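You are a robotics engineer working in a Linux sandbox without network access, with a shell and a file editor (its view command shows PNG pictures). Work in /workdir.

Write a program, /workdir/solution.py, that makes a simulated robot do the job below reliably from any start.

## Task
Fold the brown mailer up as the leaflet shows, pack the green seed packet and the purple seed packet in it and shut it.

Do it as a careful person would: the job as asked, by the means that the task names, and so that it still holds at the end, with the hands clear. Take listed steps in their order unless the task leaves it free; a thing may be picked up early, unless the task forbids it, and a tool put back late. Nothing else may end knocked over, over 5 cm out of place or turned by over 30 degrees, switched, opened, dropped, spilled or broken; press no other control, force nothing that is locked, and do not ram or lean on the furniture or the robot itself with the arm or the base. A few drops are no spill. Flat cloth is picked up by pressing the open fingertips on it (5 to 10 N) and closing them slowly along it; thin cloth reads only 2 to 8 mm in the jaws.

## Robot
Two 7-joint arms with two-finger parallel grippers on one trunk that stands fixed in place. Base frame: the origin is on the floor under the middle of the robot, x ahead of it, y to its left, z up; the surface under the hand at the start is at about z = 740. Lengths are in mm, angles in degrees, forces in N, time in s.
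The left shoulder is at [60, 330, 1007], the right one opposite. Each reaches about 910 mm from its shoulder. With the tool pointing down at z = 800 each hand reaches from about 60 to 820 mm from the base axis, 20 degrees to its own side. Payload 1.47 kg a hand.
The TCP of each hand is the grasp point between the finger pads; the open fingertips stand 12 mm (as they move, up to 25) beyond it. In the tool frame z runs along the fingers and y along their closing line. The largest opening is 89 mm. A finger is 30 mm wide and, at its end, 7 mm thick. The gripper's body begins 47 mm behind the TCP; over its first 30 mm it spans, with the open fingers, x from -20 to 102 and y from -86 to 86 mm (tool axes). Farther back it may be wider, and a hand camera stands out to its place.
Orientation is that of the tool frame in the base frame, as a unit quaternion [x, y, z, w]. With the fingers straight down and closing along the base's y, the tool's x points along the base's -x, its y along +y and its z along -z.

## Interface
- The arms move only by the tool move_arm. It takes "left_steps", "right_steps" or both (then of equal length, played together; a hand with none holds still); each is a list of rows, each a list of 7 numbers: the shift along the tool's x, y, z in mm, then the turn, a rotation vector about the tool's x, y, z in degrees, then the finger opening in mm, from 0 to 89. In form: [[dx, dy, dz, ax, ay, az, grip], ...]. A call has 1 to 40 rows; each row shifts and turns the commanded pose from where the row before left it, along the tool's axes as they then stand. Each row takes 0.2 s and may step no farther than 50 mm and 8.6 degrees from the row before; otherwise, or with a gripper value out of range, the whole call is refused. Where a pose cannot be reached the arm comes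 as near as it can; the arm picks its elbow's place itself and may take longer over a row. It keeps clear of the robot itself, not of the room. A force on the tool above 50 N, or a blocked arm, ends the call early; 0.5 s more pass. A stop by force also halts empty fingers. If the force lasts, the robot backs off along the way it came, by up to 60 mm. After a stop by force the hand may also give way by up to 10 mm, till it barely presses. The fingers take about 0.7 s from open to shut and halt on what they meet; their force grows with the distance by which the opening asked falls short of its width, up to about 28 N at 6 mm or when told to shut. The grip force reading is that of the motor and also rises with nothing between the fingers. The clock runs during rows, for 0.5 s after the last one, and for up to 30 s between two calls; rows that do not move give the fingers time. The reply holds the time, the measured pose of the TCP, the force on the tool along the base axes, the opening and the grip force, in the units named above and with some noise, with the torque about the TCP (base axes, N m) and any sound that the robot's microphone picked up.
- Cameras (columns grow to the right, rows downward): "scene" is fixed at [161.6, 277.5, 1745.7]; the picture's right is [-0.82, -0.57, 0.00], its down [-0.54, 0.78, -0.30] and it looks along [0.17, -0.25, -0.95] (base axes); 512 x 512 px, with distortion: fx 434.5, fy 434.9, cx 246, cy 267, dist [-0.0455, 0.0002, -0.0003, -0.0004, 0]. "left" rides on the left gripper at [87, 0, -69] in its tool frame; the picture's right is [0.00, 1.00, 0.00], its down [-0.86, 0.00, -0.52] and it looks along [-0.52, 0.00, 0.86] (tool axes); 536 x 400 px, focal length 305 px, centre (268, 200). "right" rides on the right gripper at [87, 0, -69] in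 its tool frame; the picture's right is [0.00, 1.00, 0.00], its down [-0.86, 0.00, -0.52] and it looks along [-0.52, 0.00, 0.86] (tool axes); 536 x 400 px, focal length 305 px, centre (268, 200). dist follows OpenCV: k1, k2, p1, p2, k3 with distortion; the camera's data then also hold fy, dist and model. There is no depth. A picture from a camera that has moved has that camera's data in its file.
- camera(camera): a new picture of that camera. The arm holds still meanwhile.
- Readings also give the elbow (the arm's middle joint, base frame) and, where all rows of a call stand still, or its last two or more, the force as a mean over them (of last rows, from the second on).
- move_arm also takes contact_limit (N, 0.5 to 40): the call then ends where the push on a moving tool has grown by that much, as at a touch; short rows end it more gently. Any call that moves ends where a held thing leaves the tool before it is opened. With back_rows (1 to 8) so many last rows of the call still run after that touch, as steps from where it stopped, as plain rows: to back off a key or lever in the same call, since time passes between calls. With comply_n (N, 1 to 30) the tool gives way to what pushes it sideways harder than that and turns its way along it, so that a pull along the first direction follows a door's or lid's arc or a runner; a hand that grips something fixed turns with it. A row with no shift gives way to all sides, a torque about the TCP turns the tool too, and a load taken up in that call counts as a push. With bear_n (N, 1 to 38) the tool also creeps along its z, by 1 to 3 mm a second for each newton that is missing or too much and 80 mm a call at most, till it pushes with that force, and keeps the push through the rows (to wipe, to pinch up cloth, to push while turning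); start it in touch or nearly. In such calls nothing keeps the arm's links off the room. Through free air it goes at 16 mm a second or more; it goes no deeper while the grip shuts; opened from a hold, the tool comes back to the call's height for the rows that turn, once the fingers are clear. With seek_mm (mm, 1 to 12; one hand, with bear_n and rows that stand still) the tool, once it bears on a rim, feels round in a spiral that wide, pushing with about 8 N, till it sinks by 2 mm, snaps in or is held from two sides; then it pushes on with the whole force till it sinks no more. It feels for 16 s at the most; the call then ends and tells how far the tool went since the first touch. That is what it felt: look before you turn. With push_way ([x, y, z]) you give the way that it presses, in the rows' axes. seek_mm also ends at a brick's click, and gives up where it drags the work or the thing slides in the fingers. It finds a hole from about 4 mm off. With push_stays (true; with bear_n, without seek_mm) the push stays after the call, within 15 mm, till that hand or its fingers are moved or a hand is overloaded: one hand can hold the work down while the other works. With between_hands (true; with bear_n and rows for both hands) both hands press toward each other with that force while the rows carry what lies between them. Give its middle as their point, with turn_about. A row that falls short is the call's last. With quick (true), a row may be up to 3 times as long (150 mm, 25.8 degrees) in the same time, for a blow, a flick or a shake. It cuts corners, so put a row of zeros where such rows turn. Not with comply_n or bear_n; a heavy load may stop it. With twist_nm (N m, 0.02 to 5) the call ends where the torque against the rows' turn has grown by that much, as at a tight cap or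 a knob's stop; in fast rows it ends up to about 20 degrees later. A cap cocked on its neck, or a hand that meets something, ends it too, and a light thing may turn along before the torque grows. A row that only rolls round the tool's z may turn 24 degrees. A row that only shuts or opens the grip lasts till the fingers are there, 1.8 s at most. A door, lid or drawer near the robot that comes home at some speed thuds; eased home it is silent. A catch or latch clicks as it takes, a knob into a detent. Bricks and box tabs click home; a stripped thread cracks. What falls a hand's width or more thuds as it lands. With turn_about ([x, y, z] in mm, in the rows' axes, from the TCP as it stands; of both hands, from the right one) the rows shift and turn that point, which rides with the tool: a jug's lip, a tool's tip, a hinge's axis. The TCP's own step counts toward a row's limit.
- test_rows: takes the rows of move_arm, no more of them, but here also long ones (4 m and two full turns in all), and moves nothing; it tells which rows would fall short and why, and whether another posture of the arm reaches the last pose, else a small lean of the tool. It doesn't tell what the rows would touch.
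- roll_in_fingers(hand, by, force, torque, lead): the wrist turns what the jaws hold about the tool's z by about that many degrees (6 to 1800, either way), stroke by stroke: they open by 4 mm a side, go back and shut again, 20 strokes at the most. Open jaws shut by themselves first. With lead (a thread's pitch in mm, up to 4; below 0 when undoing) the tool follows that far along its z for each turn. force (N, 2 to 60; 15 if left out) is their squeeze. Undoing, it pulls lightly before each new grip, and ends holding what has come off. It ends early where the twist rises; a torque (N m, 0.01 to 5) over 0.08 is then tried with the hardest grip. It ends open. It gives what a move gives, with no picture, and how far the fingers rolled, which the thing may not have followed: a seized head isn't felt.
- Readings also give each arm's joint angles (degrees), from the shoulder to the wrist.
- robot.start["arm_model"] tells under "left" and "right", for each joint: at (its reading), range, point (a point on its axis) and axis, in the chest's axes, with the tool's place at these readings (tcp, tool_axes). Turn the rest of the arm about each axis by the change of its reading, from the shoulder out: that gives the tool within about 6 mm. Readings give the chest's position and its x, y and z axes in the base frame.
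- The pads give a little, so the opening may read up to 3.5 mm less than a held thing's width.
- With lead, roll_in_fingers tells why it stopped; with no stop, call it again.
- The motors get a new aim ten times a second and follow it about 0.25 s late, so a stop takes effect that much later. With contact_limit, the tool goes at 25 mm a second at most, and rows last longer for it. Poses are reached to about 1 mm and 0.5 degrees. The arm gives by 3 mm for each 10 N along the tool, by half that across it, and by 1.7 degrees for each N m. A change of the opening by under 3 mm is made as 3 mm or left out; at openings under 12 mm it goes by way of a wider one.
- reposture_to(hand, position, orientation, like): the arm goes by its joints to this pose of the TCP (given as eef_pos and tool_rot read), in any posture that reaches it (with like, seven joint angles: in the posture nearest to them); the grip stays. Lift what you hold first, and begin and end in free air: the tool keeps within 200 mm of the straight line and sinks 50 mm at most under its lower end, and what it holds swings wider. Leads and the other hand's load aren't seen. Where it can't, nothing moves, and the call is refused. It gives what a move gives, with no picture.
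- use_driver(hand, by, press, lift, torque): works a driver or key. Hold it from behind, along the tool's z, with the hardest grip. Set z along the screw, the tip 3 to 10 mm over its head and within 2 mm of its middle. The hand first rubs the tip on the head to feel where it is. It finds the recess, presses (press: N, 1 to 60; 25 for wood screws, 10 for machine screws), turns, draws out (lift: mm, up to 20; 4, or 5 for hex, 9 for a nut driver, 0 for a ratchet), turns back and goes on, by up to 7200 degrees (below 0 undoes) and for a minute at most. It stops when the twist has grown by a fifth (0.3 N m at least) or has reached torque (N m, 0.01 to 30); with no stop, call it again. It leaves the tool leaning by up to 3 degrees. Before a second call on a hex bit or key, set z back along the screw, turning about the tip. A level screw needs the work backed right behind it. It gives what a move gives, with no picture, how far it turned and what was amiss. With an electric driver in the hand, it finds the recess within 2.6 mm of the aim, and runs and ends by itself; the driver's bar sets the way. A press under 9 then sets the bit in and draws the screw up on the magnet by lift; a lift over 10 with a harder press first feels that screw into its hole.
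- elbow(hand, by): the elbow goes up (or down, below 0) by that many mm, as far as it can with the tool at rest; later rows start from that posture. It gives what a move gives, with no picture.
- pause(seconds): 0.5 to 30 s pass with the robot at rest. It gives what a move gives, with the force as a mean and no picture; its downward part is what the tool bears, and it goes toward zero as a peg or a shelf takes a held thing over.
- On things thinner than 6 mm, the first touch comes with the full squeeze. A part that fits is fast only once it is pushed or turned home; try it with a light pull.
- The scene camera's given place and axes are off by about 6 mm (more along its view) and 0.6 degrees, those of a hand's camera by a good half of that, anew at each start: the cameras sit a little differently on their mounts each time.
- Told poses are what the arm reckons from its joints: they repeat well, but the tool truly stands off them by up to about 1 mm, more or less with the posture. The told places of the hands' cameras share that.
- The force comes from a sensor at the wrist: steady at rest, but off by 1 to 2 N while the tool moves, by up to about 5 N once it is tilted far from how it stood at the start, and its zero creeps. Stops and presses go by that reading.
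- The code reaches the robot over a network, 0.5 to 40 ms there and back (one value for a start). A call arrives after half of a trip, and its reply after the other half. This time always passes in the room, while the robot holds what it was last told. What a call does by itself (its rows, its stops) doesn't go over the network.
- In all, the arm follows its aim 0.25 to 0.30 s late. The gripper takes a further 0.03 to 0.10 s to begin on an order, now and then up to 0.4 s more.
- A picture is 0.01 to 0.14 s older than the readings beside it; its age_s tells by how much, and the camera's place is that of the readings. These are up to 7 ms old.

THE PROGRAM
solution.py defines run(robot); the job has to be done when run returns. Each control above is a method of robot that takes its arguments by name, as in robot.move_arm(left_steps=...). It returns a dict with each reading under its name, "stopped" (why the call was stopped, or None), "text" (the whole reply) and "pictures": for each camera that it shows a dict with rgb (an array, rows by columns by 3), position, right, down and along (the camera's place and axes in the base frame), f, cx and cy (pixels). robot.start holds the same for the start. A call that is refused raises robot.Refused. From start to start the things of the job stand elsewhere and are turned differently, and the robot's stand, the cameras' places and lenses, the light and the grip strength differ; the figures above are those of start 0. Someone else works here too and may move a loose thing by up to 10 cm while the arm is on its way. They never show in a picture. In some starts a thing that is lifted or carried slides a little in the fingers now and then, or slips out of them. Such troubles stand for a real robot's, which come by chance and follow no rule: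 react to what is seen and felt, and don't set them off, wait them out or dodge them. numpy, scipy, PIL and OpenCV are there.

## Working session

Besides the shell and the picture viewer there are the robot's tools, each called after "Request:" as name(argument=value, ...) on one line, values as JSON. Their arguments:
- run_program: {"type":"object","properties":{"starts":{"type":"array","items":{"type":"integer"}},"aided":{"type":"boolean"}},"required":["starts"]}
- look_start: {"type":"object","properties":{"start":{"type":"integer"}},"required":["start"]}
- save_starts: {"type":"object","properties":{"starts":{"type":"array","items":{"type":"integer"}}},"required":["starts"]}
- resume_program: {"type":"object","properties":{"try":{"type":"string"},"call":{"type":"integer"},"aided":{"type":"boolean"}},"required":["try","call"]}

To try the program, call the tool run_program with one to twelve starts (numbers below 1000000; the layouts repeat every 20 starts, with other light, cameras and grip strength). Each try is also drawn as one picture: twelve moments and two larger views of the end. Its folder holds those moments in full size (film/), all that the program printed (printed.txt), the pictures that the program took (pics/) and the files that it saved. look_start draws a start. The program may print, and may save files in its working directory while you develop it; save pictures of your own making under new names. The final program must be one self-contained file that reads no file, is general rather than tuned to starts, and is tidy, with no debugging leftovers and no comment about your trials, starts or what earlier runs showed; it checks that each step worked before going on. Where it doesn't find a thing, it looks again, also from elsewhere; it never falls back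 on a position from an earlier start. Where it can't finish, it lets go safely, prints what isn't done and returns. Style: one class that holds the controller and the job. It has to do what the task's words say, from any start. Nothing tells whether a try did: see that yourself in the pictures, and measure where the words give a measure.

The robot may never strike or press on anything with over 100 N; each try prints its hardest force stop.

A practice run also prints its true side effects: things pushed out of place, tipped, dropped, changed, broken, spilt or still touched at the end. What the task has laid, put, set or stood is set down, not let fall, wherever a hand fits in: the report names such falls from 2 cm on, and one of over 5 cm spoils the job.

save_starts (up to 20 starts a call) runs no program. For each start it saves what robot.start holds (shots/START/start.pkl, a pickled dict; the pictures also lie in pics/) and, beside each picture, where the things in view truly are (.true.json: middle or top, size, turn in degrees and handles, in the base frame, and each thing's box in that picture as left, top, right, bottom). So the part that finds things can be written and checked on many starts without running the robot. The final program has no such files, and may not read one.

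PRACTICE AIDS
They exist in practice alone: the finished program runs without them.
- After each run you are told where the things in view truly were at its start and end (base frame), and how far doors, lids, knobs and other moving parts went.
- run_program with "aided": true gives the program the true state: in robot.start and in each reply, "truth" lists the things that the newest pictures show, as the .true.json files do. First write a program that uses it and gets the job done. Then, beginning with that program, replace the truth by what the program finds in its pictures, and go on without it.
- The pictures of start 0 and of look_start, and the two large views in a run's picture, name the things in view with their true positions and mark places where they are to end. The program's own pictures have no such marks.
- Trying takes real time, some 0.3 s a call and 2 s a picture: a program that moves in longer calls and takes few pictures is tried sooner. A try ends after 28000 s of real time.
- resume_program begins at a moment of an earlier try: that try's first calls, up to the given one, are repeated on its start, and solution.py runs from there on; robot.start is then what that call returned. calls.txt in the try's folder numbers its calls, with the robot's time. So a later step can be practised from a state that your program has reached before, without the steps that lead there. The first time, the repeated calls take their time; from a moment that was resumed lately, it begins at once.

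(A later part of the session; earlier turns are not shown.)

```bash
cd /workdir; cat src/d_vision.py src/d2_finding.py
```

```text
    # ----------------------------------------------------------------------------- seeing

    def snap(self, hand):
        """A new picture of a hand's camera, with what is needed to measure in it."""
        picture = self.robot.camera(camera=hand)['pictures'][hand]
        view = dict(picture, hand=hand, hands=[hand_boxes(self.measured(h)) for h in SIGN],
                    axes=np.array([picture['right'], picture['down'], picture['along']]))
        return self.develop(view)

    def develop(self, view):
        """Adds maps of card, table, the flutes in cut edges and the packets' colours to a view."""
        rgb = cv2.GaussianBlur(np.float32(view['rgb']), (0, 0), 0.7) * self.white[view['hand']]
        red, green, blue = cv2.split(np.float32(rgb))
        light = red + green + blue + 1
        warmth, greenness = (red - blue) / light, green / light
        plain = (greenness > 0.29) & (greenness < 0.43) & (light > 90)
        slope_y, slope_x = np.gradient(np.log(light + 40))
        a, b, c = (cv2.GaussianBlur(q, (0, 0), 1.6) for q in (slope_x ** 2, slope_x * slope_y, slope_y ** 2))
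        corners = np.sqrt(np.maximum((a + c) / 2 - np.hypot((a - c) / 2, b), 0))
        view.update(warmth=warmth,
                    card=np.float32(plain & (warmth > 0.08)),
                    table=np.float32(plain & (warmth < -0.04) & (blue - red > 9)),
                    flutes=np.float32(np.clip(corners / 0.04 - 0.25, 0, 2)),
                    green=np.float32((green > 1.2 * red) & (green > 1.35 * blue) & (light > 80)),
                    purple=np.float32((red > 1.15 * green) & (blue > 1.35 * green) & (light > 60)))
        return view

    def project(self, view, points, mount=None):
        """Pixels of base-frame points; mount holds the camera's small shift and turn."""
        mount = self.mount[view['hand']] if mount is None else mount
        seen = (points - view['position']) @ view['axes'].T
        seen = seen + np.cross(np.radians(mount[3:]), seen) + mount[:3]
        x, y = np.moveaxis(np.clip(seen[..., :2] / np.maximum(seen[..., 2:], 1e-3), -2, 2), -1, 0)
        if view.get('dist') is not None:
            k1, k2, p1, p2, k3 = view['dist']
            r2 = x * x + y * y
            grow = 1 + r2 * (k1 + r2 * (k2 + r2 * k3))
            x, y = (x * grow + 2 * p1 * x * y + p2 * (r2 + 2 * x * x),
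                    y * grow + 2 * p2 * x * y + p1 * (r2 + 2 * y * y))
        return np.stack([x * view['f'] + view['cx'], y * view.get('fy', view['f']) + view['cy']], -1) - 0.5

    def shape(self, place=None, angles=None):
        """The panels' rotations and shifts in the base frame."""
        x, y, yaw = self.place if place is None else place
        rotations, shifts = folded(self.angles if angles is None else angles)
        return turn(Z, yaw) @ rotations, shifts @ turn(Z, -yaw) + vec(x, y, self.table)

    def edges(self, view, shape, among=slice(None)):
        """The outline samples that a view shows: those against the table, and fluted ones facing it.

        Returns their panels, flat points, pixels, outward directions in the picture, and which of
        them stand against the table.
        """
        panels, flat = EDGE_PANEL[among], EDGE_POINT[among]
        eye, points = vec(*view['position']), carried(shape, panels, flat)
        outward, face = np.einsum('nij,nj->ni', shape[0][panels], EDGE_NORMAL[among]), shape[0][panels, :, 2]
        distance, rays = np.linalg.norm(points - eye, axis=1), unit(points - eye)
        across = unit(np.cross(np.cross(face, outward), rays))
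        across *= np.where(dot(across, outward) < 0, -1, 1)[:, None]
        behind = card_depth(shape, eye, unit(points + 4.5 * across - eye))
        fluted = EDGE_FLUTED[among] & (dot(outward, rays) < -0.7) & (behind > distance + 8) & (distance > 120)
        free = np.isinf(behind) & ~fluted
        shown = (free | fluted) & (card_depth(shape, eye, rays) > distance - 5)
        for boxes in view['hands']:
            shown &= box_depth(boxes, eye, rays, 3) > distance
        flat = flat + np.outer(free * np.sign(dot(across, face)), Z * CARD / 2)
        points = carried(shape, panels, flat)
        pixels = self.project(view, points)
        shown &= np.all((pixels > 6) & (pixels < vec(*view['flutes'].shape[::-1]) - 7), axis=1)
        normals = unit(self.project(view, points + across) - pixels)
        return panels[shown], flat[shown], pixels[shown], normals[shown], free[shown]

    @staticmethod
    def match_edges(view, pixels, normals, free, span):
        """How far out from each pixel the picture's edge lies, and whether there is one."""
        steps = np.arange(-span - 3, span + 3.1, 0.5)
        line = pixels[:, None] + steps[:, None] * normals[:, None]
        warmth, card, table, flutes = (sample(view[key], line) for key in ('warmth', 'card', 'table', 'flutes'))
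        border = np.clip((warmth[:, 4:-8] - warmth[:, 8:-4]) / 0.3, 0, None) * card[:, :-12] * table[:, 12:]
        strength = np.where(free[:, None], border, flutes[:, 6:-6])
        steps = steps[6:-6]
        best = (strength * (1 - 0.4 * np.abs(steps) / span)).argmax(1)
        weight = strength ** 2 * (np.abs(steps - steps[best, None]) <= 1.5) + 1e-9
        return weight @ steps / weight.sum(1), strength[np.arange(len(best)), best] > 0.3

    def fit(self, views, spans=(9, 5, 3), calibrate=False):
        """Adjusts the mailer's place and fold angles, or the camera mounts, to the views' edges.

        Returns the share of the edges in view that the pictures bear out.
        """
        names = [] if calibrate else [n for n in NAMES if self.angles[n] and not n.endswith('rim')]
        hands = list(SIGN) if calibrate else []
        values = np.r_[self.place, [self.angles[n] for n in names], np.ravel([self.mount[h] for h in hands])]
        prior = np.r_[values[:3 + len(names)], np.zeros(6 * len(hands))]
        leeway = np.r_[50, 50, 30, [2.5] * len(names), [3, 3, 6, 0.4, 0.4, 0.4] * len(hands)]

        def unpack(v):
            return (v[:3], {**self.angles, **dict(zip(names, v[3:]))},
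                    {**self.mount, **dict(zip(hands, v[3 + len(names):].reshape(-1, 6)))})

        def misses(v):
            place, angles, mount = unpack(v)
            shape = self.shape(place, angles)
            return np.concatenate([
                dot(self.project(view, carried(shape, panels, flat), mount[view['hand']]) - targets, normals)
                for view, panels, flat, targets, normals in matches])

        for span in spans:
            matches, expected = [], 0
            for view in views:
                panels, flat, pixels, normals, free = self.edges(view, self.shape())
                offset, found = self.match_edges(view, pixels, normals, free, span)
                targets = pixels + offset[:, None] * normals
                matches.append((view, panels[found], flat[found], targets[found], normals[found]))
                known = sum(sample(view[key], pixels + 4 * normals) for key in ('card', 'table')) > 0.5
                expected += (found | known).sum()
            miss = misses(values)
            if len(miss) < 30:
                return 0.0
            slopes = np.column_stack([(misses(values + 0.01 * e) - miss) / 0.01 for e in np.eye(len(values))])
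            change = np.zeros(len(values))
            for width in np.linspace(span, span / 3, 6):
                weight = 0.3 / (1 + ((miss + slopes @ change) / width) ** 2) ** 2
                change = np.linalg.solve(slopes.T * weight @ slopes + np.diag(leeway ** -2.0),
                                         (prior - values) / leeway ** 2 - slopes.T * weight @ miss)
            values = values + change
            self.place, self.angles, self.mount = unpack(values)
        return (np.abs(misses(values)) < 1.5).sum() / expected

    def search(self, views, middle, extent):
        """Moves the mailer to the place within middle +- extent where it covers card best."""
        points = carried(folded(self.angles), FACE_PANEL[::2], FACE_POINT[::2])
        maps = [cv2.blur(1.5 * view['card'] - 0.5 * view['table'] - 0.5, (7, 7)) for view in views]
        for extent, step in ((extent, (20, 20, 12)), ((20, 20, 12), (5, 5, 3))):
            places = middle + grid(*(np.arange(-e, e + 1, s) for e, s in zip(extent, step)))
            scores = [sum(sample(image, self.project(view, spread(points, part) + self.table * Z), -0.4).sum(1)
                          for view, image in zip(views, maps))
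                      for part in np.array_split(places, len(places) // 2000 + 1)]
            middle = places[np.concatenate(scores).argmax()]
        self.place = vec(*middle[:2], wrap(middle[2]))

    def scan(self, view, name, low, high):
        """Sets a fold's angle to the one between low and high that the view bears out best."""
        among = np.isin(EDGE_PANEL, hanging_on(name))
        angles, scores = np.arange(low, high + 1, 2.0), []
        for angle in angles:
            shape = self.shape(angles={**self.angles, name: angle})
            _, _, pixels, normals, free = self.edges(view, shape, among)
            score = sample(view['flutes'], pixels[~free]).sum() - 0.3 * (~free).sum()
            for step in (2.5, 6):
                inner, outer = pixels[free] - step * normals[free], pixels[free] + step * normals[free]
                score += 0.5 * (sample(view['card'], inner) * sample(view['table'], outer)
                                - 0.5 * sample(view['table'], inner) - 0.5 * sample(view['card'], outer)).sum()
            scores.append(score - 0.01 * abs(angle - self.angles[name]))
        self.angles[name] = angles[np.argmax(scores)]

    def glance(self, hand, *folds):
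        """Measures the mailer from where the hand stands; folds are (name, low, high) to search.

        False, with nothing changed, if the picture doesn't bear the result out.
        """
        view = self.snap(hand)
        place, angles = self.place, dict(self.angles)
        for moved_away in (False, True):
            if moved_away:
                self.search([view], place, (120, 120, 48))
            self.fit([view], (14, 7))
            for name, low, high in folds:
                self.scan(view, name, low, high)
            if self.fit([view]) > 0.55:
                self.note_packets([view])
                return True
            self.place, self.angles = place, dict(angles)
        return False

    def look(self, hand, *folds):
        """Measures the mailer from above, trying other places if need be."""
        s = SIGN[hand]
        eyes = [(-15, 110 * s, 330), (-100, 130 * s, 330), (-15, 200 * s, 320), (-150, 40 * s, 360), (90, 160 * s, 350)]
        if not self.duty[OTHER[hand]]:
            self.withdraw(OTHER[hand])
        for first in range(3):
            poses = [self.world(looking(vec(*eye), (0, 35 * s, 20), azimuth * s))
                     for eye in eyes[first:] + eyes[:first] for azimuth in (90, 50, 0, -45)]
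            self.travel(hand, *(pose for pose, spare in zip(poses, self.spare(hand, poses)) if spare > 15))
            if self.glance(hand, *folds):
                return
        raise RuntimeError('the mailer is not seen as it should be')

    def overview(self, sides, x=440):
        """Pictures of the table from high up, each hand at the given y."""
        views = []
        for hand, y in sides.items():
            eye = vec(x, y, self.table + 450)
            self.travel(hand, *(looking(eye, eye - Z, azimuth, 89) for azimuth in (0, 30, -30)))
            views.append(self.snap(hand))
            self.set_grip(hand, 0)
            views.append(self.snap(hand))
        return views

    def survey(self):
        """Finds the flat blank, calibrates both cameras on it, and maps the table."""
        views = []
        self.place = None
        for hand in SIGN:
            self.straighten(hand, self.home(hand))
        for left, right, x in ((270, -150, 440), (80, -330, 520), (450, 20, 520)):
            views += self.overview({'right': right, 'left': left} if right < 0 else {'left': left, 'right': right}, x)
            self.search(views[::2], vec(450, 50, 0), (280, 460, 180))
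            if self.fit(views[::2], (14, 9, 6)) > 0.3:
                break
            self.place = None
        else:
            raise RuntimeError('no flat mailer in sight')
        self.angles = dict.fromkeys(NAMES, 0.0)
        for hand in SIGN:
            self.withdraw(OTHER[hand])
            shoulder, middle = self.arms[hand]['point'][0], self.world((vec(60, 0, 330), np.eye(3), 0))[0]
            away = (middle - shoulder) * (1, 1, 0)
            eye = middle - max(0, np.linalg.norm(away) - 560) * unit(away)
            for way in (-1, 1):
                self.travel(hand, *(looking(eye, eye - Z, bearing(away) + way * a) for a in (70, 50, 30)))
                views.append(self.snap(hand))
        self.balance(views)
        self.survey_views = views
        self.calibrate()
        self.blocked[:] = True
        self.note_packets(views)
        self.map_table(views)

    def balance(self, views):
        """Takes each camera's colour cast out, by the colour of the card."""
        points = carried(self.shape(), FACE_PANEL, FACE_POINT)
        for hand in SIGN:
            colours = []
            for view in (v for v in views if v['hand'] == hand):
                pixels = self.project(view, points)
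                pixels = np.round(pixels[sample(view['card'], pixels) > 0.99]).astype(int)
                colours += list(view['rgb'][pixels[:, 1], pixels[:, 0]])
            if len(colours) > 50:
                self.white[hand] = vec(175, 145, 103) / np.median(colours, axis=0)
        for view in views:
            self.develop(view)

    def calibrate(self):
        if self.fit(self.survey_views, (12, 9, 6, 4, 3), calibrate=True) < 0.75:
            self.mount = {hand: np.zeros(6) for hand in SIGN}
            raise RuntimeError('the pictures of the blank do not agree')

    def map_table(self, views):
        """Marks as blocked all that no view shows to be bare table, mailer or packet."""
        floor = np.dstack([MAP_POINTS, np.full(self.blocked.shape, self.table)])
        bare = np.any([sample(view['table'], self.project(view, floor)) > 0.9 for view in views], axis=0)
        bare = cv2.morphologyEx(np.uint8(bare), cv2.MORPH_OPEN, np.ones((2, 2), np.uint8)) > 0
        own = distance_to(map_of(np.vstack([mailer_points(self.shape())]
                                           + [packet_points(p) for p in self.packets.values()]))) < 13
        free = cv2.morphologyEx(np.uint8(bare | own), cv2.MORPH_CLOSE, np.ones((5, 5), np.uint8))
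        parts = cv2.connectedComponents(free)[1]
        free = parts == map_value(parts, self.place)
        top = cv2.fillConvexPoly(np.zeros(free.shape, np.uint8), cv2.convexHull(cv2.findNonZero(np.uint8(free & bare))), 1)
        # Between the robot and the table's front edge there is neither table nor obstacle.
        front = np.where(top.any(0), top.argmax(0), len(top))
        front = np.minimum(front, np.median(front[front < len(top)]) + 4)
        self.support = distance_to(top == 0) > 8
        self.blocked = ~free & (np.arange(len(top))[:, None] > front + 1)
        self.heights = self.height_map(0)

    def height_map(self, margin):
        """How high the hands must keep: things near free table count as low, those further in as tall."""
        inside = distance_to(distance_to(self.blocked) > margin)
        return np.where(inside > 0, np.clip(1.4 * inside, 100, 260), -2.0)

    def with_packets(self, heights, margin=5):
        held = list(self.load.values()) + self.packed
        loose = [packet_points(place) for colour, place in self.packets.items() if colour not in held]
        if not loose:
            return heights
        return np.maximum(heights, np.where(distance_to(map_of(np.vstack(loose))) <= margin, PACKET[2], -2))

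    def packet_overlap(self, view, outline, middle, axes):
        """Intersection over union of a blob's outline and a packet's, as the view would show it."""
        hull = cv2.convexHull(np.float32(self.project(view, middle + (CORNERS * PACKET / 2) @ axes.T)))
        shared = cv2.intersectConvexConvex(hull, outline)[0]
        return shared / (cv2.contourArea(hull) + cv2.contourArea(outline) - shared + 1e-9)

    @staticmethod
    def blobs(view, colour):
        """Convex outlines of the patches of a colour."""
        mask = cv2.morphologyEx(np.uint8(view[colour]), cv2.MORPH_OPEN, np.ones((2, 2), np.uint8))
        mask = cv2.morphologyEx(mask, cv2.MORPH_CLOSE, np.ones((7, 7), np.uint8))
        hulls = map(cv2.convexHull, cv2.findContours(mask, cv2.RETR_EXTERNAL, cv2.CHAIN_APPROX_SIMPLE)[0])
        return [np.float32(hull) for hull in hulls if cv2.contourArea(hull) > 600]

    @staticmethod
    def climb(score, start, step):
        """The values near start with the best score, and that score."""
        simplex = start + np.vstack([np.zeros(len(start)), np.diag(step)])
        best = minimize(lambda v: -score(v), start, method='Nelder-Mead',
                        options=dict(initial_simplex=simplex, xatol=0.2, fatol=1e-3))
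        return best.x, -best.fun

    def find_packet(self, view, colour, bottom=0):
        """(match, place) of the packet of a colour lying flat at that height, best match first."""
        found = []
        for outline in self.blobs(view, colour):
            corners = outline.reshape(-1, 2)
            middle = corners.mean(0)
            ring = middle + (corners - middle) * 1.25
            if sum(sample(view[key], ring) for key in ('table', 'card')).mean() < 0.5:
                continue
            ray = vec(*(middle - (view['cx'], view['cy'])) / view['f'], 1) @ view['axes']
            z = self.table + bottom + PACKET[2] / 2
            x, y, _ = view['position'] + ray * (z - view['position'][2]) / min(ray[2], -0.1)

            def score(v):
                return self.packet_overlap(view, outline, vec(v[0], v[1], z), turn(Z, v[2]))

            start = max((vec(x, y, yaw) for yaw in range(0, 180, 20)), key=score)
            if score(start) > 0.4:
                place, match = self.climb(score, start, (6, 6, 10))
                found.append((match, place))
        return sorted((f for f in found if f[0] > 0.84), key=lambda f: -f[0])

    def note_packets(self, views):
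        """Keeps the places of the loose packets up to date."""
        for colour in COLOURS:
            if colour not in self.packed and colour not in self.load.values():
                found = [f for view in views for f in self.find_packet(view, colour)]
                if found:
                    self.packets[colour] = max(found, key=lambda f: f[0])[1]

    # --------------------------------------------------------------------------- planning

    def postures(self, hand, poses, places):
        """For mailer-frame poses at each place: the degrees to spare, and the forearm in that frame."""
        turns, origins = turn(Z, places[:, 2])[:, None], places * (1, 1, 0) + self.table * Z
        positions = spread(np.array([p[0] for p in poses]), places) + self.table * Z
        joints, spare = self.solve(hand, positions.reshape(-1, 3),
                                   (turns @ np.array([p[1] for p in poses])).reshape(-1, 3, 3))
        spare = spare.reshape(len(places), -1).min(1)
        spare[np.ptp(joints[:, 6].reshape(len(places), -1), axis=1) > 150] = -1
        links = self.forearm(hand, joints).reshape(len(places), len(poses), -1, 3)
        return spare, (links - origins[:, None, None]) @ turns

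    def workable(self, hand, strokes, places, least):
        """Those places at which the arms can make the strokes, with so many degrees and mm to spare."""
        for poses, hold in strokes:
            if not len(places):
                break
            spare, links = self.postures(hand, poses, places)
            if hold:
                other_spare, other_links = self.postures(OTHER[hand], [hold], places)
                rooms = [arm_room(hand_boxes(pose), links[:, k], hand_boxes(hold), other_links[:, 0]) / 2 - 2
                         for k, pose in enumerate(poses)]
                spare = np.min([spare, other_spare, *rooms], axis=0)
            places = places[spare > least]
        return places

    def is_flat(self):
        return self.angles['front wall'] < 45

    def carriers(self, place):
        """The hands that can take the mailer to a place: both while it is flat, else one, or none."""
        places = self.place + np.linspace(0, 1, 4)[:, None] * (place - self.place)
        if self.is_flat():
            return list(SIGN) * (len(self.workable('left', [([slide_hold(1)], slide_hold(-1))], places, 3)) == 4)
        for hand in sorted(SIGN, key=lambda h: (self.duty[h] != 'pinch', -SIGN[h] * place[1])):
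            poses = [self.world(wall_pinch(SIGN[hand]), p) for p in places]
            if self.postures(hand, [self.local(pose) for pose in poses], self.place[None])[0][0] > 8:
                return [hand]
        return []

    def best_place(self, step, side, heights, least):
        """(cost, place, points swept) for the nearest place with room and reach for a step, or None."""
        strokes, feet = needs(step, SIGN[side])
        body = mailer_points(folded(self.angles))[::3]
        cloud = np.vstack([body] + [box_points(hand_boxes(pose), CORNERS)
                                    for poses, hold in strokes for pose in poses + [hold] if pose])
        places = np.vstack([self.place, grid(np.arange(280, 561, 15), np.arange(-200, 361, 15), np.arange(-40, 61, 10))])
        places = places[map_value(self.support, spread(np.c_[feet, np.zeros(len(feet))], places)).all(1)]
        for place in self.shunned:
            places = places[apart(places, place) > 45]
        for points in (cloud[::7], cloud):
            places = places[(points[:, 2] + 1 > map_value(heights, spread(points, places))).all(1)]
        for batch in np.array_split(places[np.argsort(apart(places, self.place))], len(places) // 60 + 1):
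            for place in self.workable(side, strokes, batch, least):
                # On its way the flat blank may turn less than the hands do.
                shares = np.linspace(0, 1, 6)[:, None]
                shares = np.vstack([shares * (1, 1, 1), shares * (0.9, 0.9, 0.6 if self.is_flat() else 1)])
                passed = spread(body, self.place + shares * (place - self.place))
                crossed = (passed[..., 2] < map_value(heights, passed)).sum(1)
                if apart(place, self.place) == 0 or (crossed.max() <= crossed[0] and self.carriers(place)):
                    return apart(place, self.place), place, np.vstack([*passed, spread(cloud, place)[0]])
        return None

    def station(self, step, sides):
        """Puts the mailer where one of these hands can do a step, and returns that hand.

        Packets that leave no such place are moved out of the way first.
        """
        for spare_packets, margin, least in ((True, 10, 15), (False, 10, 15), (False, 3, 6)):
            heights = self.height_map(margin)
            heights = self.with_packets(heights, margin + 3) if spare_packets else heights
            plans = {side: self.best_place(step, side, heights, least) for side in sides}
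            plans = {side: plan for side, plan in plans.items() if plan}
            if plans:
                break
        else:
            raise RuntimeError('there is no room on the table for this step')
        side = min(plans, key=lambda s: plans[s][0] + 60 * (self.duty[s] == 'pinch'))
        cost, place, swept = plans[side]
        if not spare_packets:
            room = distance_to(map_of(swept[swept[:, 2] < PACKET[2] + 8]))
            for colour in list(self.packets):
                if colour not in self.packed and map_value(room, packet_points(self.packets[colour])).min() < 16:
                    self.park(colour, room, place)
        for _ in range(5):
            if cost < 12 or not self.carriers(place):
                break
            self.bring(place)
            cost = apart(self.place, place)
        if cost > 20:
            raise RuntimeError('the mailer does not follow the hands')
        return side
```

```bash
cd /workdir; ls runs/046_start3/pics | tr '\n' ' '; cat runs/046_start3/printed.txt | cut -c1-220; cat dev/mont.py
```

```text
334_left.json 334_left.png 336_left.json 336_left.png 338_left.json 338_left.png 341_left.json 341_left.png 343_left.json 343_left.png 345_left.json 345_left.png 347_right.json 347_right.png 349_right.json 349_right.png 351_left.json 351_left.png 353_left.json 353_left.png 357_left.json 357_left.png 359_left.json 359_left.png 363_left.json 363_left.png 365_left.json 365_left.png 367_left.json 367_left.png 369_left.json 369_left.png 371_left.json 371_left.png 374_left.json 374_left.png 376_left.json 376_left.png 378_left.json 378_left.png 380_left.json 380_left.png 382_left.json 382_left.png 384_left.json 384_left.png 386_left.json 386_left.png 388_left.json 388_left.png 390_left.json 390_left.png 392_left.json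 392_left.png 394_left.json 394_left.png 396_left.json 396_left.png 398_left.json 398_left.png 400_left.json 400_left.png 402_left.json 402_left.png 404_left.json 404_left.png 406_left.json 406_left.png 408_left.json 408_left.png 410_left.json 410_left.png 412_left.json 412_left.png 414_left.json 414_left.png 416_left.json 416_left.png 421_left.json 421_left.png == 5 fold the first side call 283 t=0 cpu=1
  [283] bring [416.5  55.2   0.1] -> [400.  70.  20.] by ['right']
  [290] l sees q=0.88 at [399.8  69.2  19.7] err [0.8 0.2 0.7] 
  [292] l sees q=0.89 at [399.6  69.3  19.7] err [0.6 0.3 0.7] 
  [294] l sees q=0.87 at [399.6  69.5  19.7] err [0.6 0.5 0.7] LFE=94/96 LBE=92/93
    297 l tip[-15.9 222.   24.2] w0.0 F[ 0.1 -0.4  0.5] BW=77 FW=90 LFE=96 LIW=0 LR=0 RBE=93 RFE=93 RR=0 RW=10 at=(398, 68, 20, 10)
    299 l tip[-16.4 189.6  24.1] w0.0 F[ 0.2 -0.2  0.2] LIW=1 LR=1 LW=2
    301 l tip[-15.9 179.3  46.2] w0.0 F[ 0.1  0.2 -0.4] LIW=7 LR=8 LW=26 RW=1 at=(399, 68, 19, 0)
    303 r tip[-50.3 -39.8  27.2] w2.8 F[-2.5 -2.8  9.5]
    305 r tip[-50.3 -39.9  27.1] w3.2 F[-1.8 -2.4 10.9]
    307 l tip[-16.1 119.5  99.9] w0.0 F[-0.2  0.4  0.1] LBE=93 LIW=5 LR=6 LW=67 LWi=1 at=(399, 69, 19, 0)
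    309 l tip[-15.2  36.7  68.4] w0.0 F[-0.1  1.6  4.3] L=0 LBE=94 LIW=24 LR=70 LW=91
    312 l tip[-15.6 173.1 128.2] w0.0 F[ 0.1 -0.3  0.1] BW=78 LIW=9 LR=41 RWi=0 at=(399, 69, 20, 0)
  [314] l sees q=0.83 at [400.2  68.4  20.2] err [ 1.2 -0.6  0.2] LFE=92/96
    318 l tip[-16.3 177.4  88.4] w60.4 F[ 0.3 -0.4  0.2] LW=51
    320 l tip[-15.8  70.8  58.5] w60.4 F[1.3 0.3 2.8] LBE=95 LIW=24 LR=78 LW=90
    322 l tip[-16.1  68.1  24.9] w32.0 F[ 0.5 -0.6  2.8] LFE=98 LIW=81 LR=74 LW=91
    324 l tip[-15.9  73.9  23.6] w13.2 F[ 0.7 12.9  7. ] LBE=90 LFE=90 LIW=115 LR=64 LW=90 at=(400, 66, 19, 0)
    326 l tip[-16.   72.6  23.1] w9.2 F[-2.1 -0.1 11.8] LIW=117 LR=62
    328 l tip[-16.   72.6  23.1] w9.2 F[0.6 2.4 5. ]
    330 l tip[-15.9  72.7  23.1] w9.2 F[-0.7  4.3 10.4]
    332 l tip[-15.8  72.7  23. ] w9.6 F[-1.8  6.  14.6] LR=63
    334 l tip[-15.8  72.7  22.7] w9.6 F[-3.3  7.6 19.6] LIW=116 LR=64
    336 l tip[-15.2  72.6  20.9] w9.6 F[-3.   7.9 20.2] LIW=115 at=(401, 66, 19, 0)
    338 l tip[-14.8  72.7  18.8] w9.6 F[-3.2  8.2 20. ] LIW=114 LR=66
    340 l tip[-14.6  72.6  16.8] w9.6 F[-1.6  8.9 20.2] BW=79
    342 l tip[-14.   72.7  15.1] w9.6 F[-1.3  8.8 20.1] LIW=112 LR=67
    344 l tip[-14.7  73.9  14.8] w25.2 F[  2.3  -0.8 -11.6] LBE=89 LIW=106 LR=63 LW=89 at=(399, 68, 20, 0)
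    346 l tip[-15.6  75.   67.8] w25.2 F[  2.2   0.6 -11.1] LBE=88 LIW=68 LR=44 LW=80 at=(399, 70, 20, 0)
    348 l tip[-15.8  75.   68.4] w0.0 F[  2.5   0.  -11.8] LBE=89 LIW=69 LW=57
    350 l tip[-10.2  73.6  67.3] w0.0 F[  2.5   0.  -11.6] LIW=70 LR=45 LW=55
    352 l tip[-10.1  72.4  65.8] w0.0 F[-1.4 -0.2  4.8] LBE=91 LIW=71 LW=56
    354 l tip[-9.9 70.9 65.2] w0.0 F[-4.4 -0.4 11.5] LBE=95 LIW=72 LW=57
    356 l tip[-9.8 69.2 64.9] w0.0 F[-5.8 -1.3 16.8] LBE=100 LR=44 LW=59
    358 l tip[-9.8 68.6 64.8] w0.0 F[-7.3 -1.6 18.9] LBE=102 LIW=73
    360 l tip[-9.6 67.7 64.5] w0.0 F[-8.  -1.8 20.8] BW=80 LBE=105 LW=60
    362 l tip[-9.8 66.2 64.4] w0.0 F[-8.4 -3.  25.8] LBE=110 LR=43 LW=62
    364 l tip[-9.6 65.7 64.2] w0.0 F[-9.9 -3.4 27.9] FW=89 LBE=111 LIW=74
    366 l tip[-9.6 64.6 64. ] w0.0 F[-10.2  -3.7  29.4] BW=81 LBE=115 LW=63 at=(399, 70, 19, 0)
    368 l tip[-9.5 64.1 63.9] w0.0 F[-9.6 -4.  29.6] LBE=116 LW=64
    370 l tip[-10.2  73.6  97.3] w0.0 F[-0.2 -0.2 -0.2] BW=80 FW=90 LBE=93 LIW=68 LW=52 at=(399, 70, 20, 0)
  [374] l sees q=0.65 at [399.1  69.8  20. ] err [ 0.1 -0.2 -0. ] LIW=90/68
fold the first side: the left wall stands at 52 degrees only
     check:1358 < fold_side:1534 [374]
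too many failures
import sys,cv2,numpy as np
n=int(sys.argv[1]); sc=float(sys.argv[2]); ims=[cv2.resize(cv2.imread(f),(int(536*sc),int(400*sc)),interpolation=cv2.INTER_AREA) for f in sys.argv[3:]]
while len(ims)%n: ims.append(ims[0]*0)
cv2.imwrite('/tmp/m.png',np.vstack([np.hstack(ims[i:i+n]) for i in range(0,len(ims),n)]))
```

```bash
cd /workdir; python dev/mont.py 3 1 runs/046_start3/pics/{353,359,365,367,369,371,390,392,394}_left.png; grep -l "click" -r runs/*/printed.txt | head -20
```

```text
runs/030_start7/printed.txt
runs/033_start7/printed.txt
```

View /tmp/m.png

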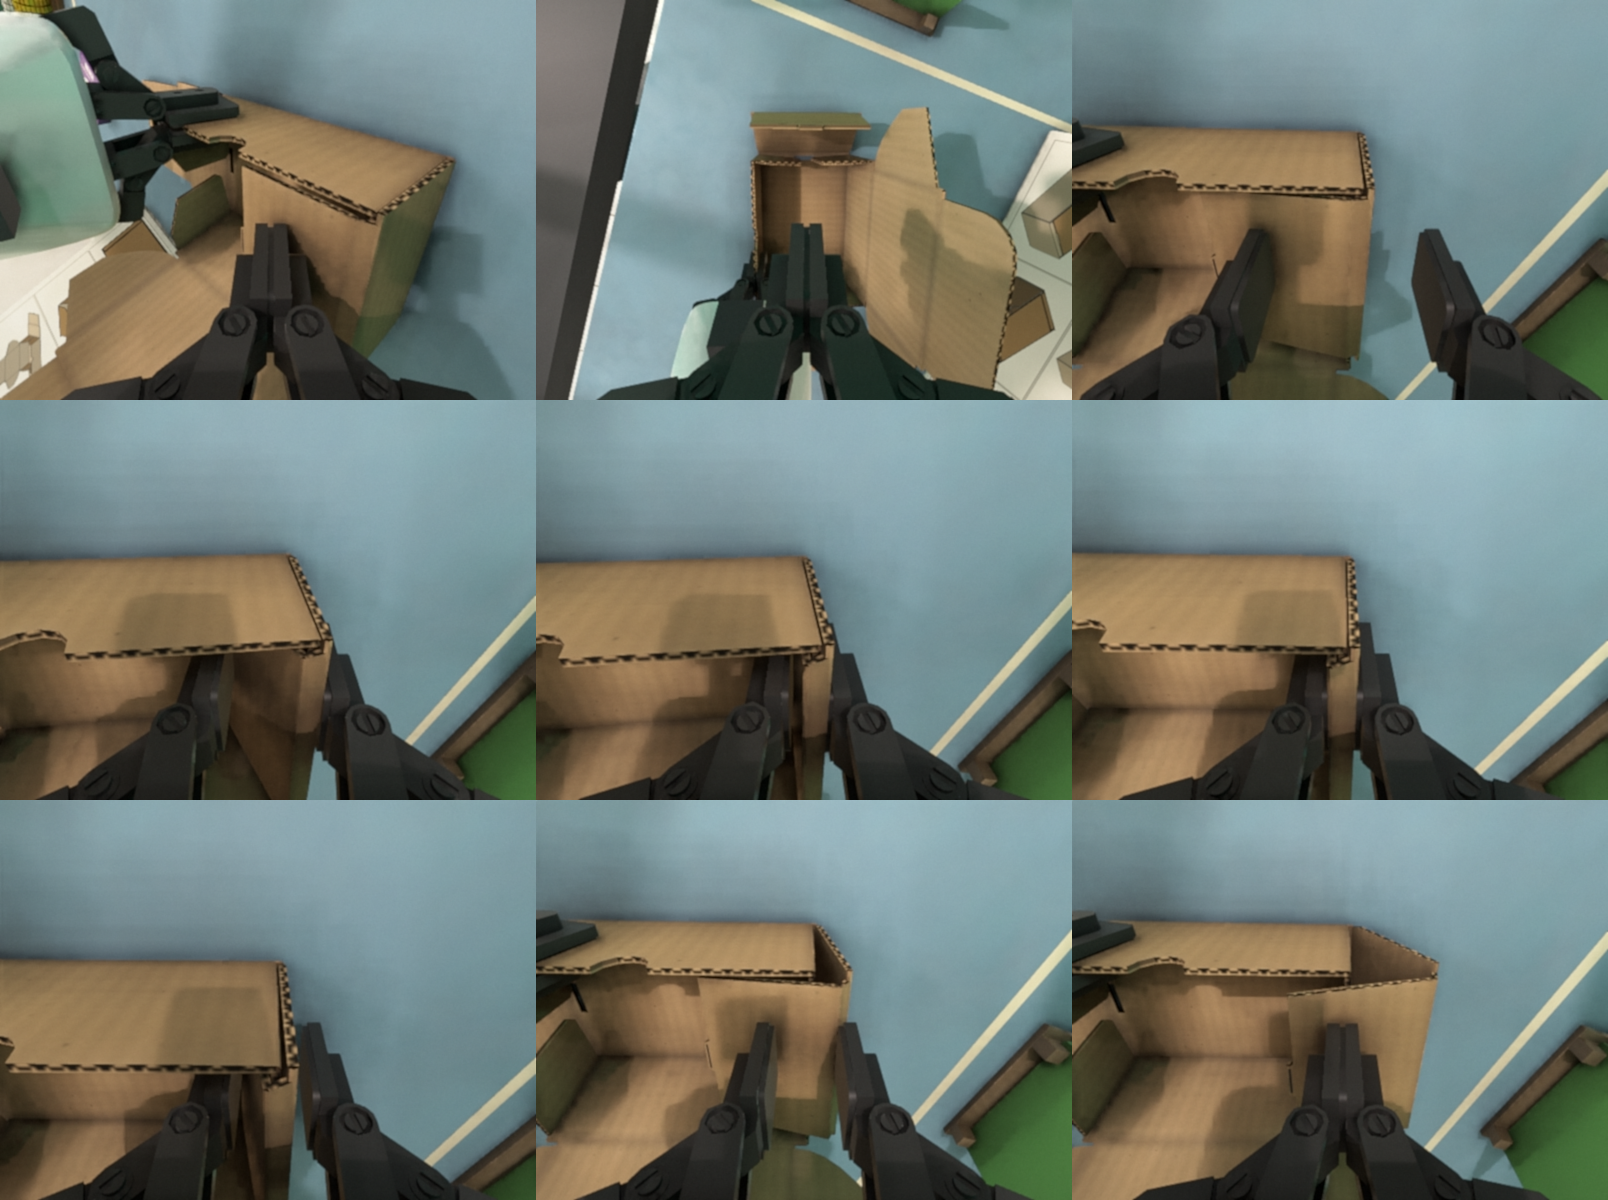

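```bash
cd /workdir; for r in 029 030 031 032 033; do echo "--- $r"; cat runs/${r}_start7/printed.txt | cut -c1-200 | head -60; done
```

```text
--- 029
342s r tip[ -15.7 -222.1   24.1] e[ 0.2 -0.   0.2] F[-0.1  0.4  0.3] w0.0 
344s l tip[-50.2  51.3  33. ] e[-1.3  0.1 -1.8] F[ 1.1 -1.   3.5] w2.7 
345s r tip[ -16.3 -188.9   23.8] e[-0.3  0.2 -0.1] F[-0.5 -0.3  0. ] w0.0 
346s l tip[-50.1  46.4  27.8] e[-1.3  0.7  0.2] F[-1.2  2.4 10.3] w2.7 
346s r tip[ -16.1 -179.4   45.9] e[-0.1 -0.2  0.1] F[-0.  -0.4 -0.8] w0.0 
settle l 2 tip [-50.1  46.3  27.8] [-1.2  2.4 10.3] [-0.9  1.9  9.9] [-1.4  1.8 13.2]
   T BW=78 FW=90 LBE=80 LFE=72 LOW=1 RBE=92 RFE=99 RIW=8 ROW=25 RWT=9 at=(441.0, 251.0, 742.0, 15.0, 0)
351s r tip[-16.7 -81.8 104.3] e[-0.7  0.4 -0.3] F[-0.2 -0.6  0.2] w0.0 
   T RIW=5 ROW=86 RWT=6
353s r tip[-15.6 -47.5  88.6] e[ 0.3 -1.1  0.3] F[ 0.2 -2.3  1.1] w0.0 
   T RFE=100 RIW=13 ROW=91 RWT=41
354s r tip[-15.4 -36.7  69.3] e[ 0.6 -0.1  2.3] F[-0.  -2.   4.5] w0.0 
   T RIW=27 RWT=66 at=(441.0, 251.0, 741.0, 15.0, 0)
363s r tip[ -16.7 -172.9  126.9] e[-0.6 -0.7 -1. ] F[-0.3 -0.1  0.3] w0.0 
   T BW=80 RFE=99 RIW=13 RWT=37 at=(441.0, 251.0, 742.0, 15.0, 0)
371s r tip[ -16.4 -178.4   88.3] e[-0.4 -0.3  0.2] F[0.4 0.3 0.4] w60.4 
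372s r tip[ -16.1 -150.7   94.7] e[-0.1 -0.   0.9] F[-0.1 -0.6 -0.1] w60.0 
(55, 45)
   T RBE=91 ROW=52 at=(441.0, 250.0, 741.0, 15.0, 0)
374s r tip[ -16.3 -111.5   94.6] e[-0.3  0.2  0.1] F[-0.1 -0.7 -0.2] w60.0 
(70, 60)
   T RIW=14 ROW=71 RWT=44 at=(441.0, 250.0, 742.0, 15.0, 0)
375s r tip[-16.4 -84.5  82.8] e[-0.4 -0.2  0.7] F[-0.4 -0.6  0. ] w66.1 
(85, 75)
   T RIW=17 ROW=86 RWT=53
376s r tip[-16.  -74.8  68.3] e[-0.  -0.   0.8] F[-0.6 -0.6  1. ] w66.5 
(90, 92)
   T RBE=92 RIW=22 ROW=91 RWT=66 at=(441.0, 250.0, 741.0, 15.0, 0)
377s r tip[-15.7 -71.6  58.3] e[ 0.2 -0.4  0.7] F[-0.  -0.8  1.6] w60.4 
(90, 108)
   T RBE=90 RIW=26 ROW=89 RWT=78 at=(441.0, 250.0, 742.0, 15.0, 0)
378s r tip[-16.3 -63.2  50.4] e[-0.3  0.1  1.1] F[-0.2 -0.8  2.2] w43.7 
(90, 120)
   T RBE=94 RIW=32 RWT=83 at=(441.0, 250.0, 741.0, 15.0, 0)
379s r tip[-16.4 -61.9  41.8] e[-0.4 -0.1  0.8] F[-0.5 -0.6  1.9] w36.9 
(90, 132)
   T RBE=93 RIW=46
380s r tip[-16.3 -64.7  34.5] e[-0.5  0.2  0.6] F[0.1 0.5 1.8] w31.2 
(90, 145)
   T RBE=94 RFE=98 RIW=61 ROW=90 RWT=82
382s r tip[-16.  -68.5  29.3] e[ 0.1 -0.1  1.1] F[-0.3  0.3  2. ] w24.3 
(90, 158)
   T RBE=91 RFE=94 RIW=74 ROW=89
383s r tip[-16.  -71.6  26.6] e[0.  0.5 2.2] F[0.4 0.6 3.1] w17.5 
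(90, 170)
   T RBE=90 RFE=91 RIW=86
384s r tip[-15.7 -74.7  26.3] e[ 0.4 -2.5  1.7] F[-2.3 -4.8  5.9] w9.5 
   T BW=81 RFE=90 RIW=110 ROW=90 RWT=70
386s r tip[-15.7 -74.8  26.4] e[ 0.2 -2.7  1.8] F[-0.4 -0.4 -0.4] w25.5 
   T RIW=108
388s r tip[-16.4 -72.5  94.7] e[-0.4 -0.3  0.1] F[-0.4 -0.5 -0.6] w25.1 
   T RWT=71
--- 030
['stopped', 'text', 'time_s', 'left_eef_pos', 'left_tool_rot', 'left_wrist_force', 'left_wrist_torque', 'left_width', 'left_finger_force', 'left_joint angles', 'left_elbow', 'right_eef_pos', 'right_to
389s r tip[ -9.5 -72.6  85.1] e[0.5 0.3 0.1] F[-0.2  0.1  0.4] w0.0 
390s r tip[ -9.8 -72.7  67. ] e[ 0.1  0.2 -0. ] F[ 0.2  0.1 -0.2] w0.0 
settle r 3 tip [-10.  -72.7  65.8] [ 0.2  0.1 -0.2] [0.2 0.1 0.3] [0.3 0.2 1.5] [-0.5 -0.3  3.2]

   T BW=81 FW=90 LBE=80 LFE=72 LOW=1 RBE=90 RFE=90 RIW=106 ROW=90 RWT=73 at=(441.0, 250.0, 741.0, 15.0, 0)
settle r 4 tip [ -9.7 -71.9  65.1] [-1.3 -1.   5. ] [-2.5 -2.   7.7] [-2.5 -1.8  7.8] [-3.1 -2.7  9.3]

   T FW=89 RBE=91 RIW=101 RWT=78
   > heard: click
settle r 5 tip [ -9.2 -71.   64.2] [-6.9 -4.6 16.8] [-7.6 -5.2 18.2] [-6.  -4.3 17.7] [-6.6 -4.8 18.9]
13.0, -154.0, 1191.1]
right joints allow a turn about the tool's z of: [340.0, -50.0]
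chest position: [-0.3, -0.3, 1007.1]
chest axes: [[1.0, 0.0, 0.0004], [0.0, 1.0, 0.0003], [-0.0004, -0.0003, 1.0]]
   T BW=82 RFE=91 RIW=95 RWT=84 at=(442.0, 250.0, 741.0, 15.0, 0)
401s r tip[ -9.9 -73.1 111.8] e[ 0.  -0.2  0.1] F[0.3 0.  0.1] w0.0 
   T FW=90 RBE=89 RFE=90 RWT=85 at=(441.0, 250.0, 742.0, 15.0, 0)
--- 031
settle l 7 tip [-50.7  45.6  36.5] [-0.6 -0.9  4.7] [-0.5 -0.9  5. ] [-0.4 -0.9  4.8] [-0.3 -0.8  4.9]
settle r 4 tip [-48.1 -39.4  28.7] [-0.5 -0.1  3. ] [-0.8 -0.4  5.7] [-0.3  0.3  5.1] [-1.9 -1.6  7.5]
settle r 4 tip [-49.1 -40.3  28.3] [-0.7 -0.2  4.7] [-0.1 -0.2  3.3] [-0.2  0.3  2.9] [-0.4  0.1  0.8]
settle r 3 tip [-48.3 -39.8  28.5] [ 0.1 -0.1  0.1] [-0.3  0.1  3. ] [-2.3 -1.5  5.9] [-1.5 -0.9  7.4]
settle r 2 tip [-47.  -40.1  28.3] [-1.4 -0.5  7.7] [-2.3 -2.   9.3] [-3.3 -2.6 11.4]
   T BW=89 FW=89 LFE=74 LIW=13 LOW=16 LWT=21 RBE=89 RFE=89 RIW=95 ROW=90 RWT=85 at=(432.0, 116.0, 742.0, 15.0, 0)
   T LBE=80 LFE=76 LOW=4 RWT=84 at=(433.0, 117.0, 742.0, 15.0, 0)
   T at=(432.0, 117.0, 742.0, 15.0, 0)
   T FW=90
   T LIW=-1
(55, 45)
   T LWT=26
(70, 60)
   T 
(85, 75)
   T 
(90, 92)
   T 
(90, 108)
   T 
(90, 120)
   T 
(90, 132)
   T LFE=86
(90, 145)
   T 
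(90, 158)
   T LFE=87
(90, 170)
   T LFE=86
   T LFE=90 at=(432.0, 116.0, 742.0, 15.0, 0)
   T LFE=82
   T 
settle l 7 tip [-7.1 72.  41. ] [ 0.2  0.4 10. ] [ 0.3  0.5 13.7] [-0.1 -0.1 -0.3] [1.2 0.8 4.7]
['stopped', 'text', 'time_s', 'chest position', 'chest axes', 'truth', 'pictures']
   T LFE=70 at=(431.0, 116.0, 742.0, 15.0, 1)
   T 
--- 032
settle r 4 tip [-48.3 -39.5  28.2] [-0.4 -0.8  2.8] [-0.3 -0.4  4.8] [-0.3 -1.2  5.4] [-1.1 -1.1  7.3]
settle r 2 tip [-48.  -39.1  28.1] [-0.6  1.6  4.9] [0.5 0.6 4.9] [-1.3 -0.6  8. ]
   T FW=90 LBE=90 LFE=72 LLW=-1 LOW=1 RBE=89 RFE=90 RIW=95 ROW=90 RWT=85 at=(430.0, 116.0, 742.0, 15.0, 0)
   T BW=89 LBE=142 LFE=83 at=(431.0, 116.0, 742.0, 15.0, 0)
   T LBE=160 LFE=82
   T LBE=159 at=(432.0, 115.0, 742.0, 15.0, 0)
   T LBE=95 LFE=66 at=(431.0, 116.0, 742.0, 15.0, 0)
   T LFE=88 at=(431.0, 115.0, 742.0, 15.0, 0)
   T LFE=144
   T LFE=163 at=(430.0, 115.0, 742.0, 15.0, 0)
   T RWT=84 at=(430.0, 115.0, 741.0, 15.0, 0)
   T LBE=80 LFE=97 at=(431.0, 115.0, 742.0, 15.0, 0)
settle r 3 tip [-47.7 -40.8  27.7] [-0.9 -2.   6.9] [-0.9 -1.6  8.6] [-1.4 -2.2 10.5] [-2.2 -2.7 11.9]
   T LIW=8 LOW=25 LWT=8 at=(431.0, 114.0, 742.0, 15.0, 0)
   T LBE=89 LIW=5 LOW=86 LWT=6 at=(432.0, 114.0, 742.0, 15.0, 0)
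   T LBE=90 LIW=13 LOW=90 LWT=38
   T LIW=9 LWT=82 at=(432.0, 114.0, 741.0, 15.0, 0)
   T LIW=2 LWT=47 at=(432.0, 115.0, 742.0, 15.0, 0)
   T LIW=6 LOW=89 LWT=80
   T LBE=91 LFE=93 LIW=43 LWT=98
   T LBE=89 LFE=89 LIW=65 LWT=96 at=(432.0, 115.0, 741.0, 15.0, 0)
   T LIW=62 at=(432.0, 115.0, 742.0, 15.0, 0)
   T LIW=34 LOW=51 LWT=56 at=(432.0, 116.0, 742.0, 15.0, 0)
settle l 5 tip [-11.1  75.2  59.3] [-3.   2.8  7.7] [-5.2  6.2 17. ] [-7.7  5.8 19.3] [-8.1  6.2 22.3]
['stopped', 'text', 'time_s', 'chest position', 'chest axes', 'truth', 'pictures']
   T LBE=93 LFE=93 LIW=23 LOW=59 LWT=41 RFE=89 at=(433.0, 114.0, 741.0, 15.0, 0)
   T 
--- 033
503s l tip[-16.4 178.4  87.3] e[-0.3  0.4 -0.7] F[ 0.3  0.2 -0.1] w60.0 
506s l tip[-16.2  71.   57.9] e[-0.1 -0.3  0.3] F[0.3 0.  1.5] w60.4 
   T BW=89 FW=90 LBE=90 LFE=97 LIW=8 LLW=-1 LOW=90 LWT=93 RFE=90 RIW=95 ROW=90 RWT=84 at=(432.0, 115.0, 742.0, 15.0, 0)
507s l tip[-16.   63.   49.2] e[0.1 0.3 0.8] F[0.  0.4 2.8] w46.4 
   T LFE=94 LIW=15 LOW=88 LWT=99 at=(432.0, 115.0, 741.0, 15.0, 0)
508s l tip[-16.   61.3  39.5] e[-0.   0.3  0.4] F[-1.6  1.5  3.6] w41.0 
   T LBE=91 LFE=92 LIW=29
510s l tip[-16.4  64.2  30.8] e[-0.4 -0.1  0.7] F[-0.4 -0.8  1.3] w38.8 stopped in row 2 (left hand): the held thing left the tool; the comman
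510s l tip[-15.8  64.3  30.3] e[0.2 0.  0.2] F[-1.4 -0.9  1.7] w38.4 
   T LIW=44 LOW=89 LWT=98 at=(432.0, 115.0, 742.0, 15.0, 0)
512s l tip[-15.6  69.1  23.4] e[ 0.4 -0.2  0.3] F[-0.3 -0.6  2.2] w31.9 
   T LIW=58 at=(432.0, 115.0, 741.0, 15.0, 0)
513s l tip[-15.2  73.3  23.2] e[0.8 4.2 0.6] F[0.4 9.2 7.1] w13.7 
   T LBE=90 LFE=90 LIW=110 LOW=90 LWT=70 at=(433.0, 112.0, 741.0, 15.0, 0)
514s l tip[-15.1  72.4  22.8] e[ 1.  -1.   4.7] F[-2.3  1.8 11.4] w10.6 
   T 
515s l tip[-14.6  73.3  22.4] e[ 1.4 -1.6  4.3] F[-1.2 -1.2  9.1] w9.1 
   T LIW=108 LWT=72 at=(433.0, 113.0, 742.0, 15.0, 0)
518s l tip[-15.3  74.9  22.4] e[ 0.6 -0.2  4.3] F[-0.3 -0.3  0.3] w25.1 
   T LBE=89 LFE=89 LIW=102 LWT=77 at=(432.0, 115.0, 742.0, 15.0, 0)
519s l tip[-16.1  74.8  87.5] e[-0.2 -0.2 -0.6] F[-0.4  0.2  0.1] w25.1 
   T LWT=78
   > heard: click
settle l 3 tip [-9.5 72.5 63.2] [-0.  -0.4  1.5] [-2.7  0.2  7.8] [-6.   1.2 15.4] [-8.4  2.7 20.9]
['stopped', 'text', 'time_s', 'chest position', 'chest axes', 'truth', 'pictures']
   T LBE=90 LIW=85 LWT=94 at=(432.0, 115.0, 741.0, 15.0, 0)
   T LFE=90 at=(432.0, 115.0, 742.0, 15.0, 0)
```

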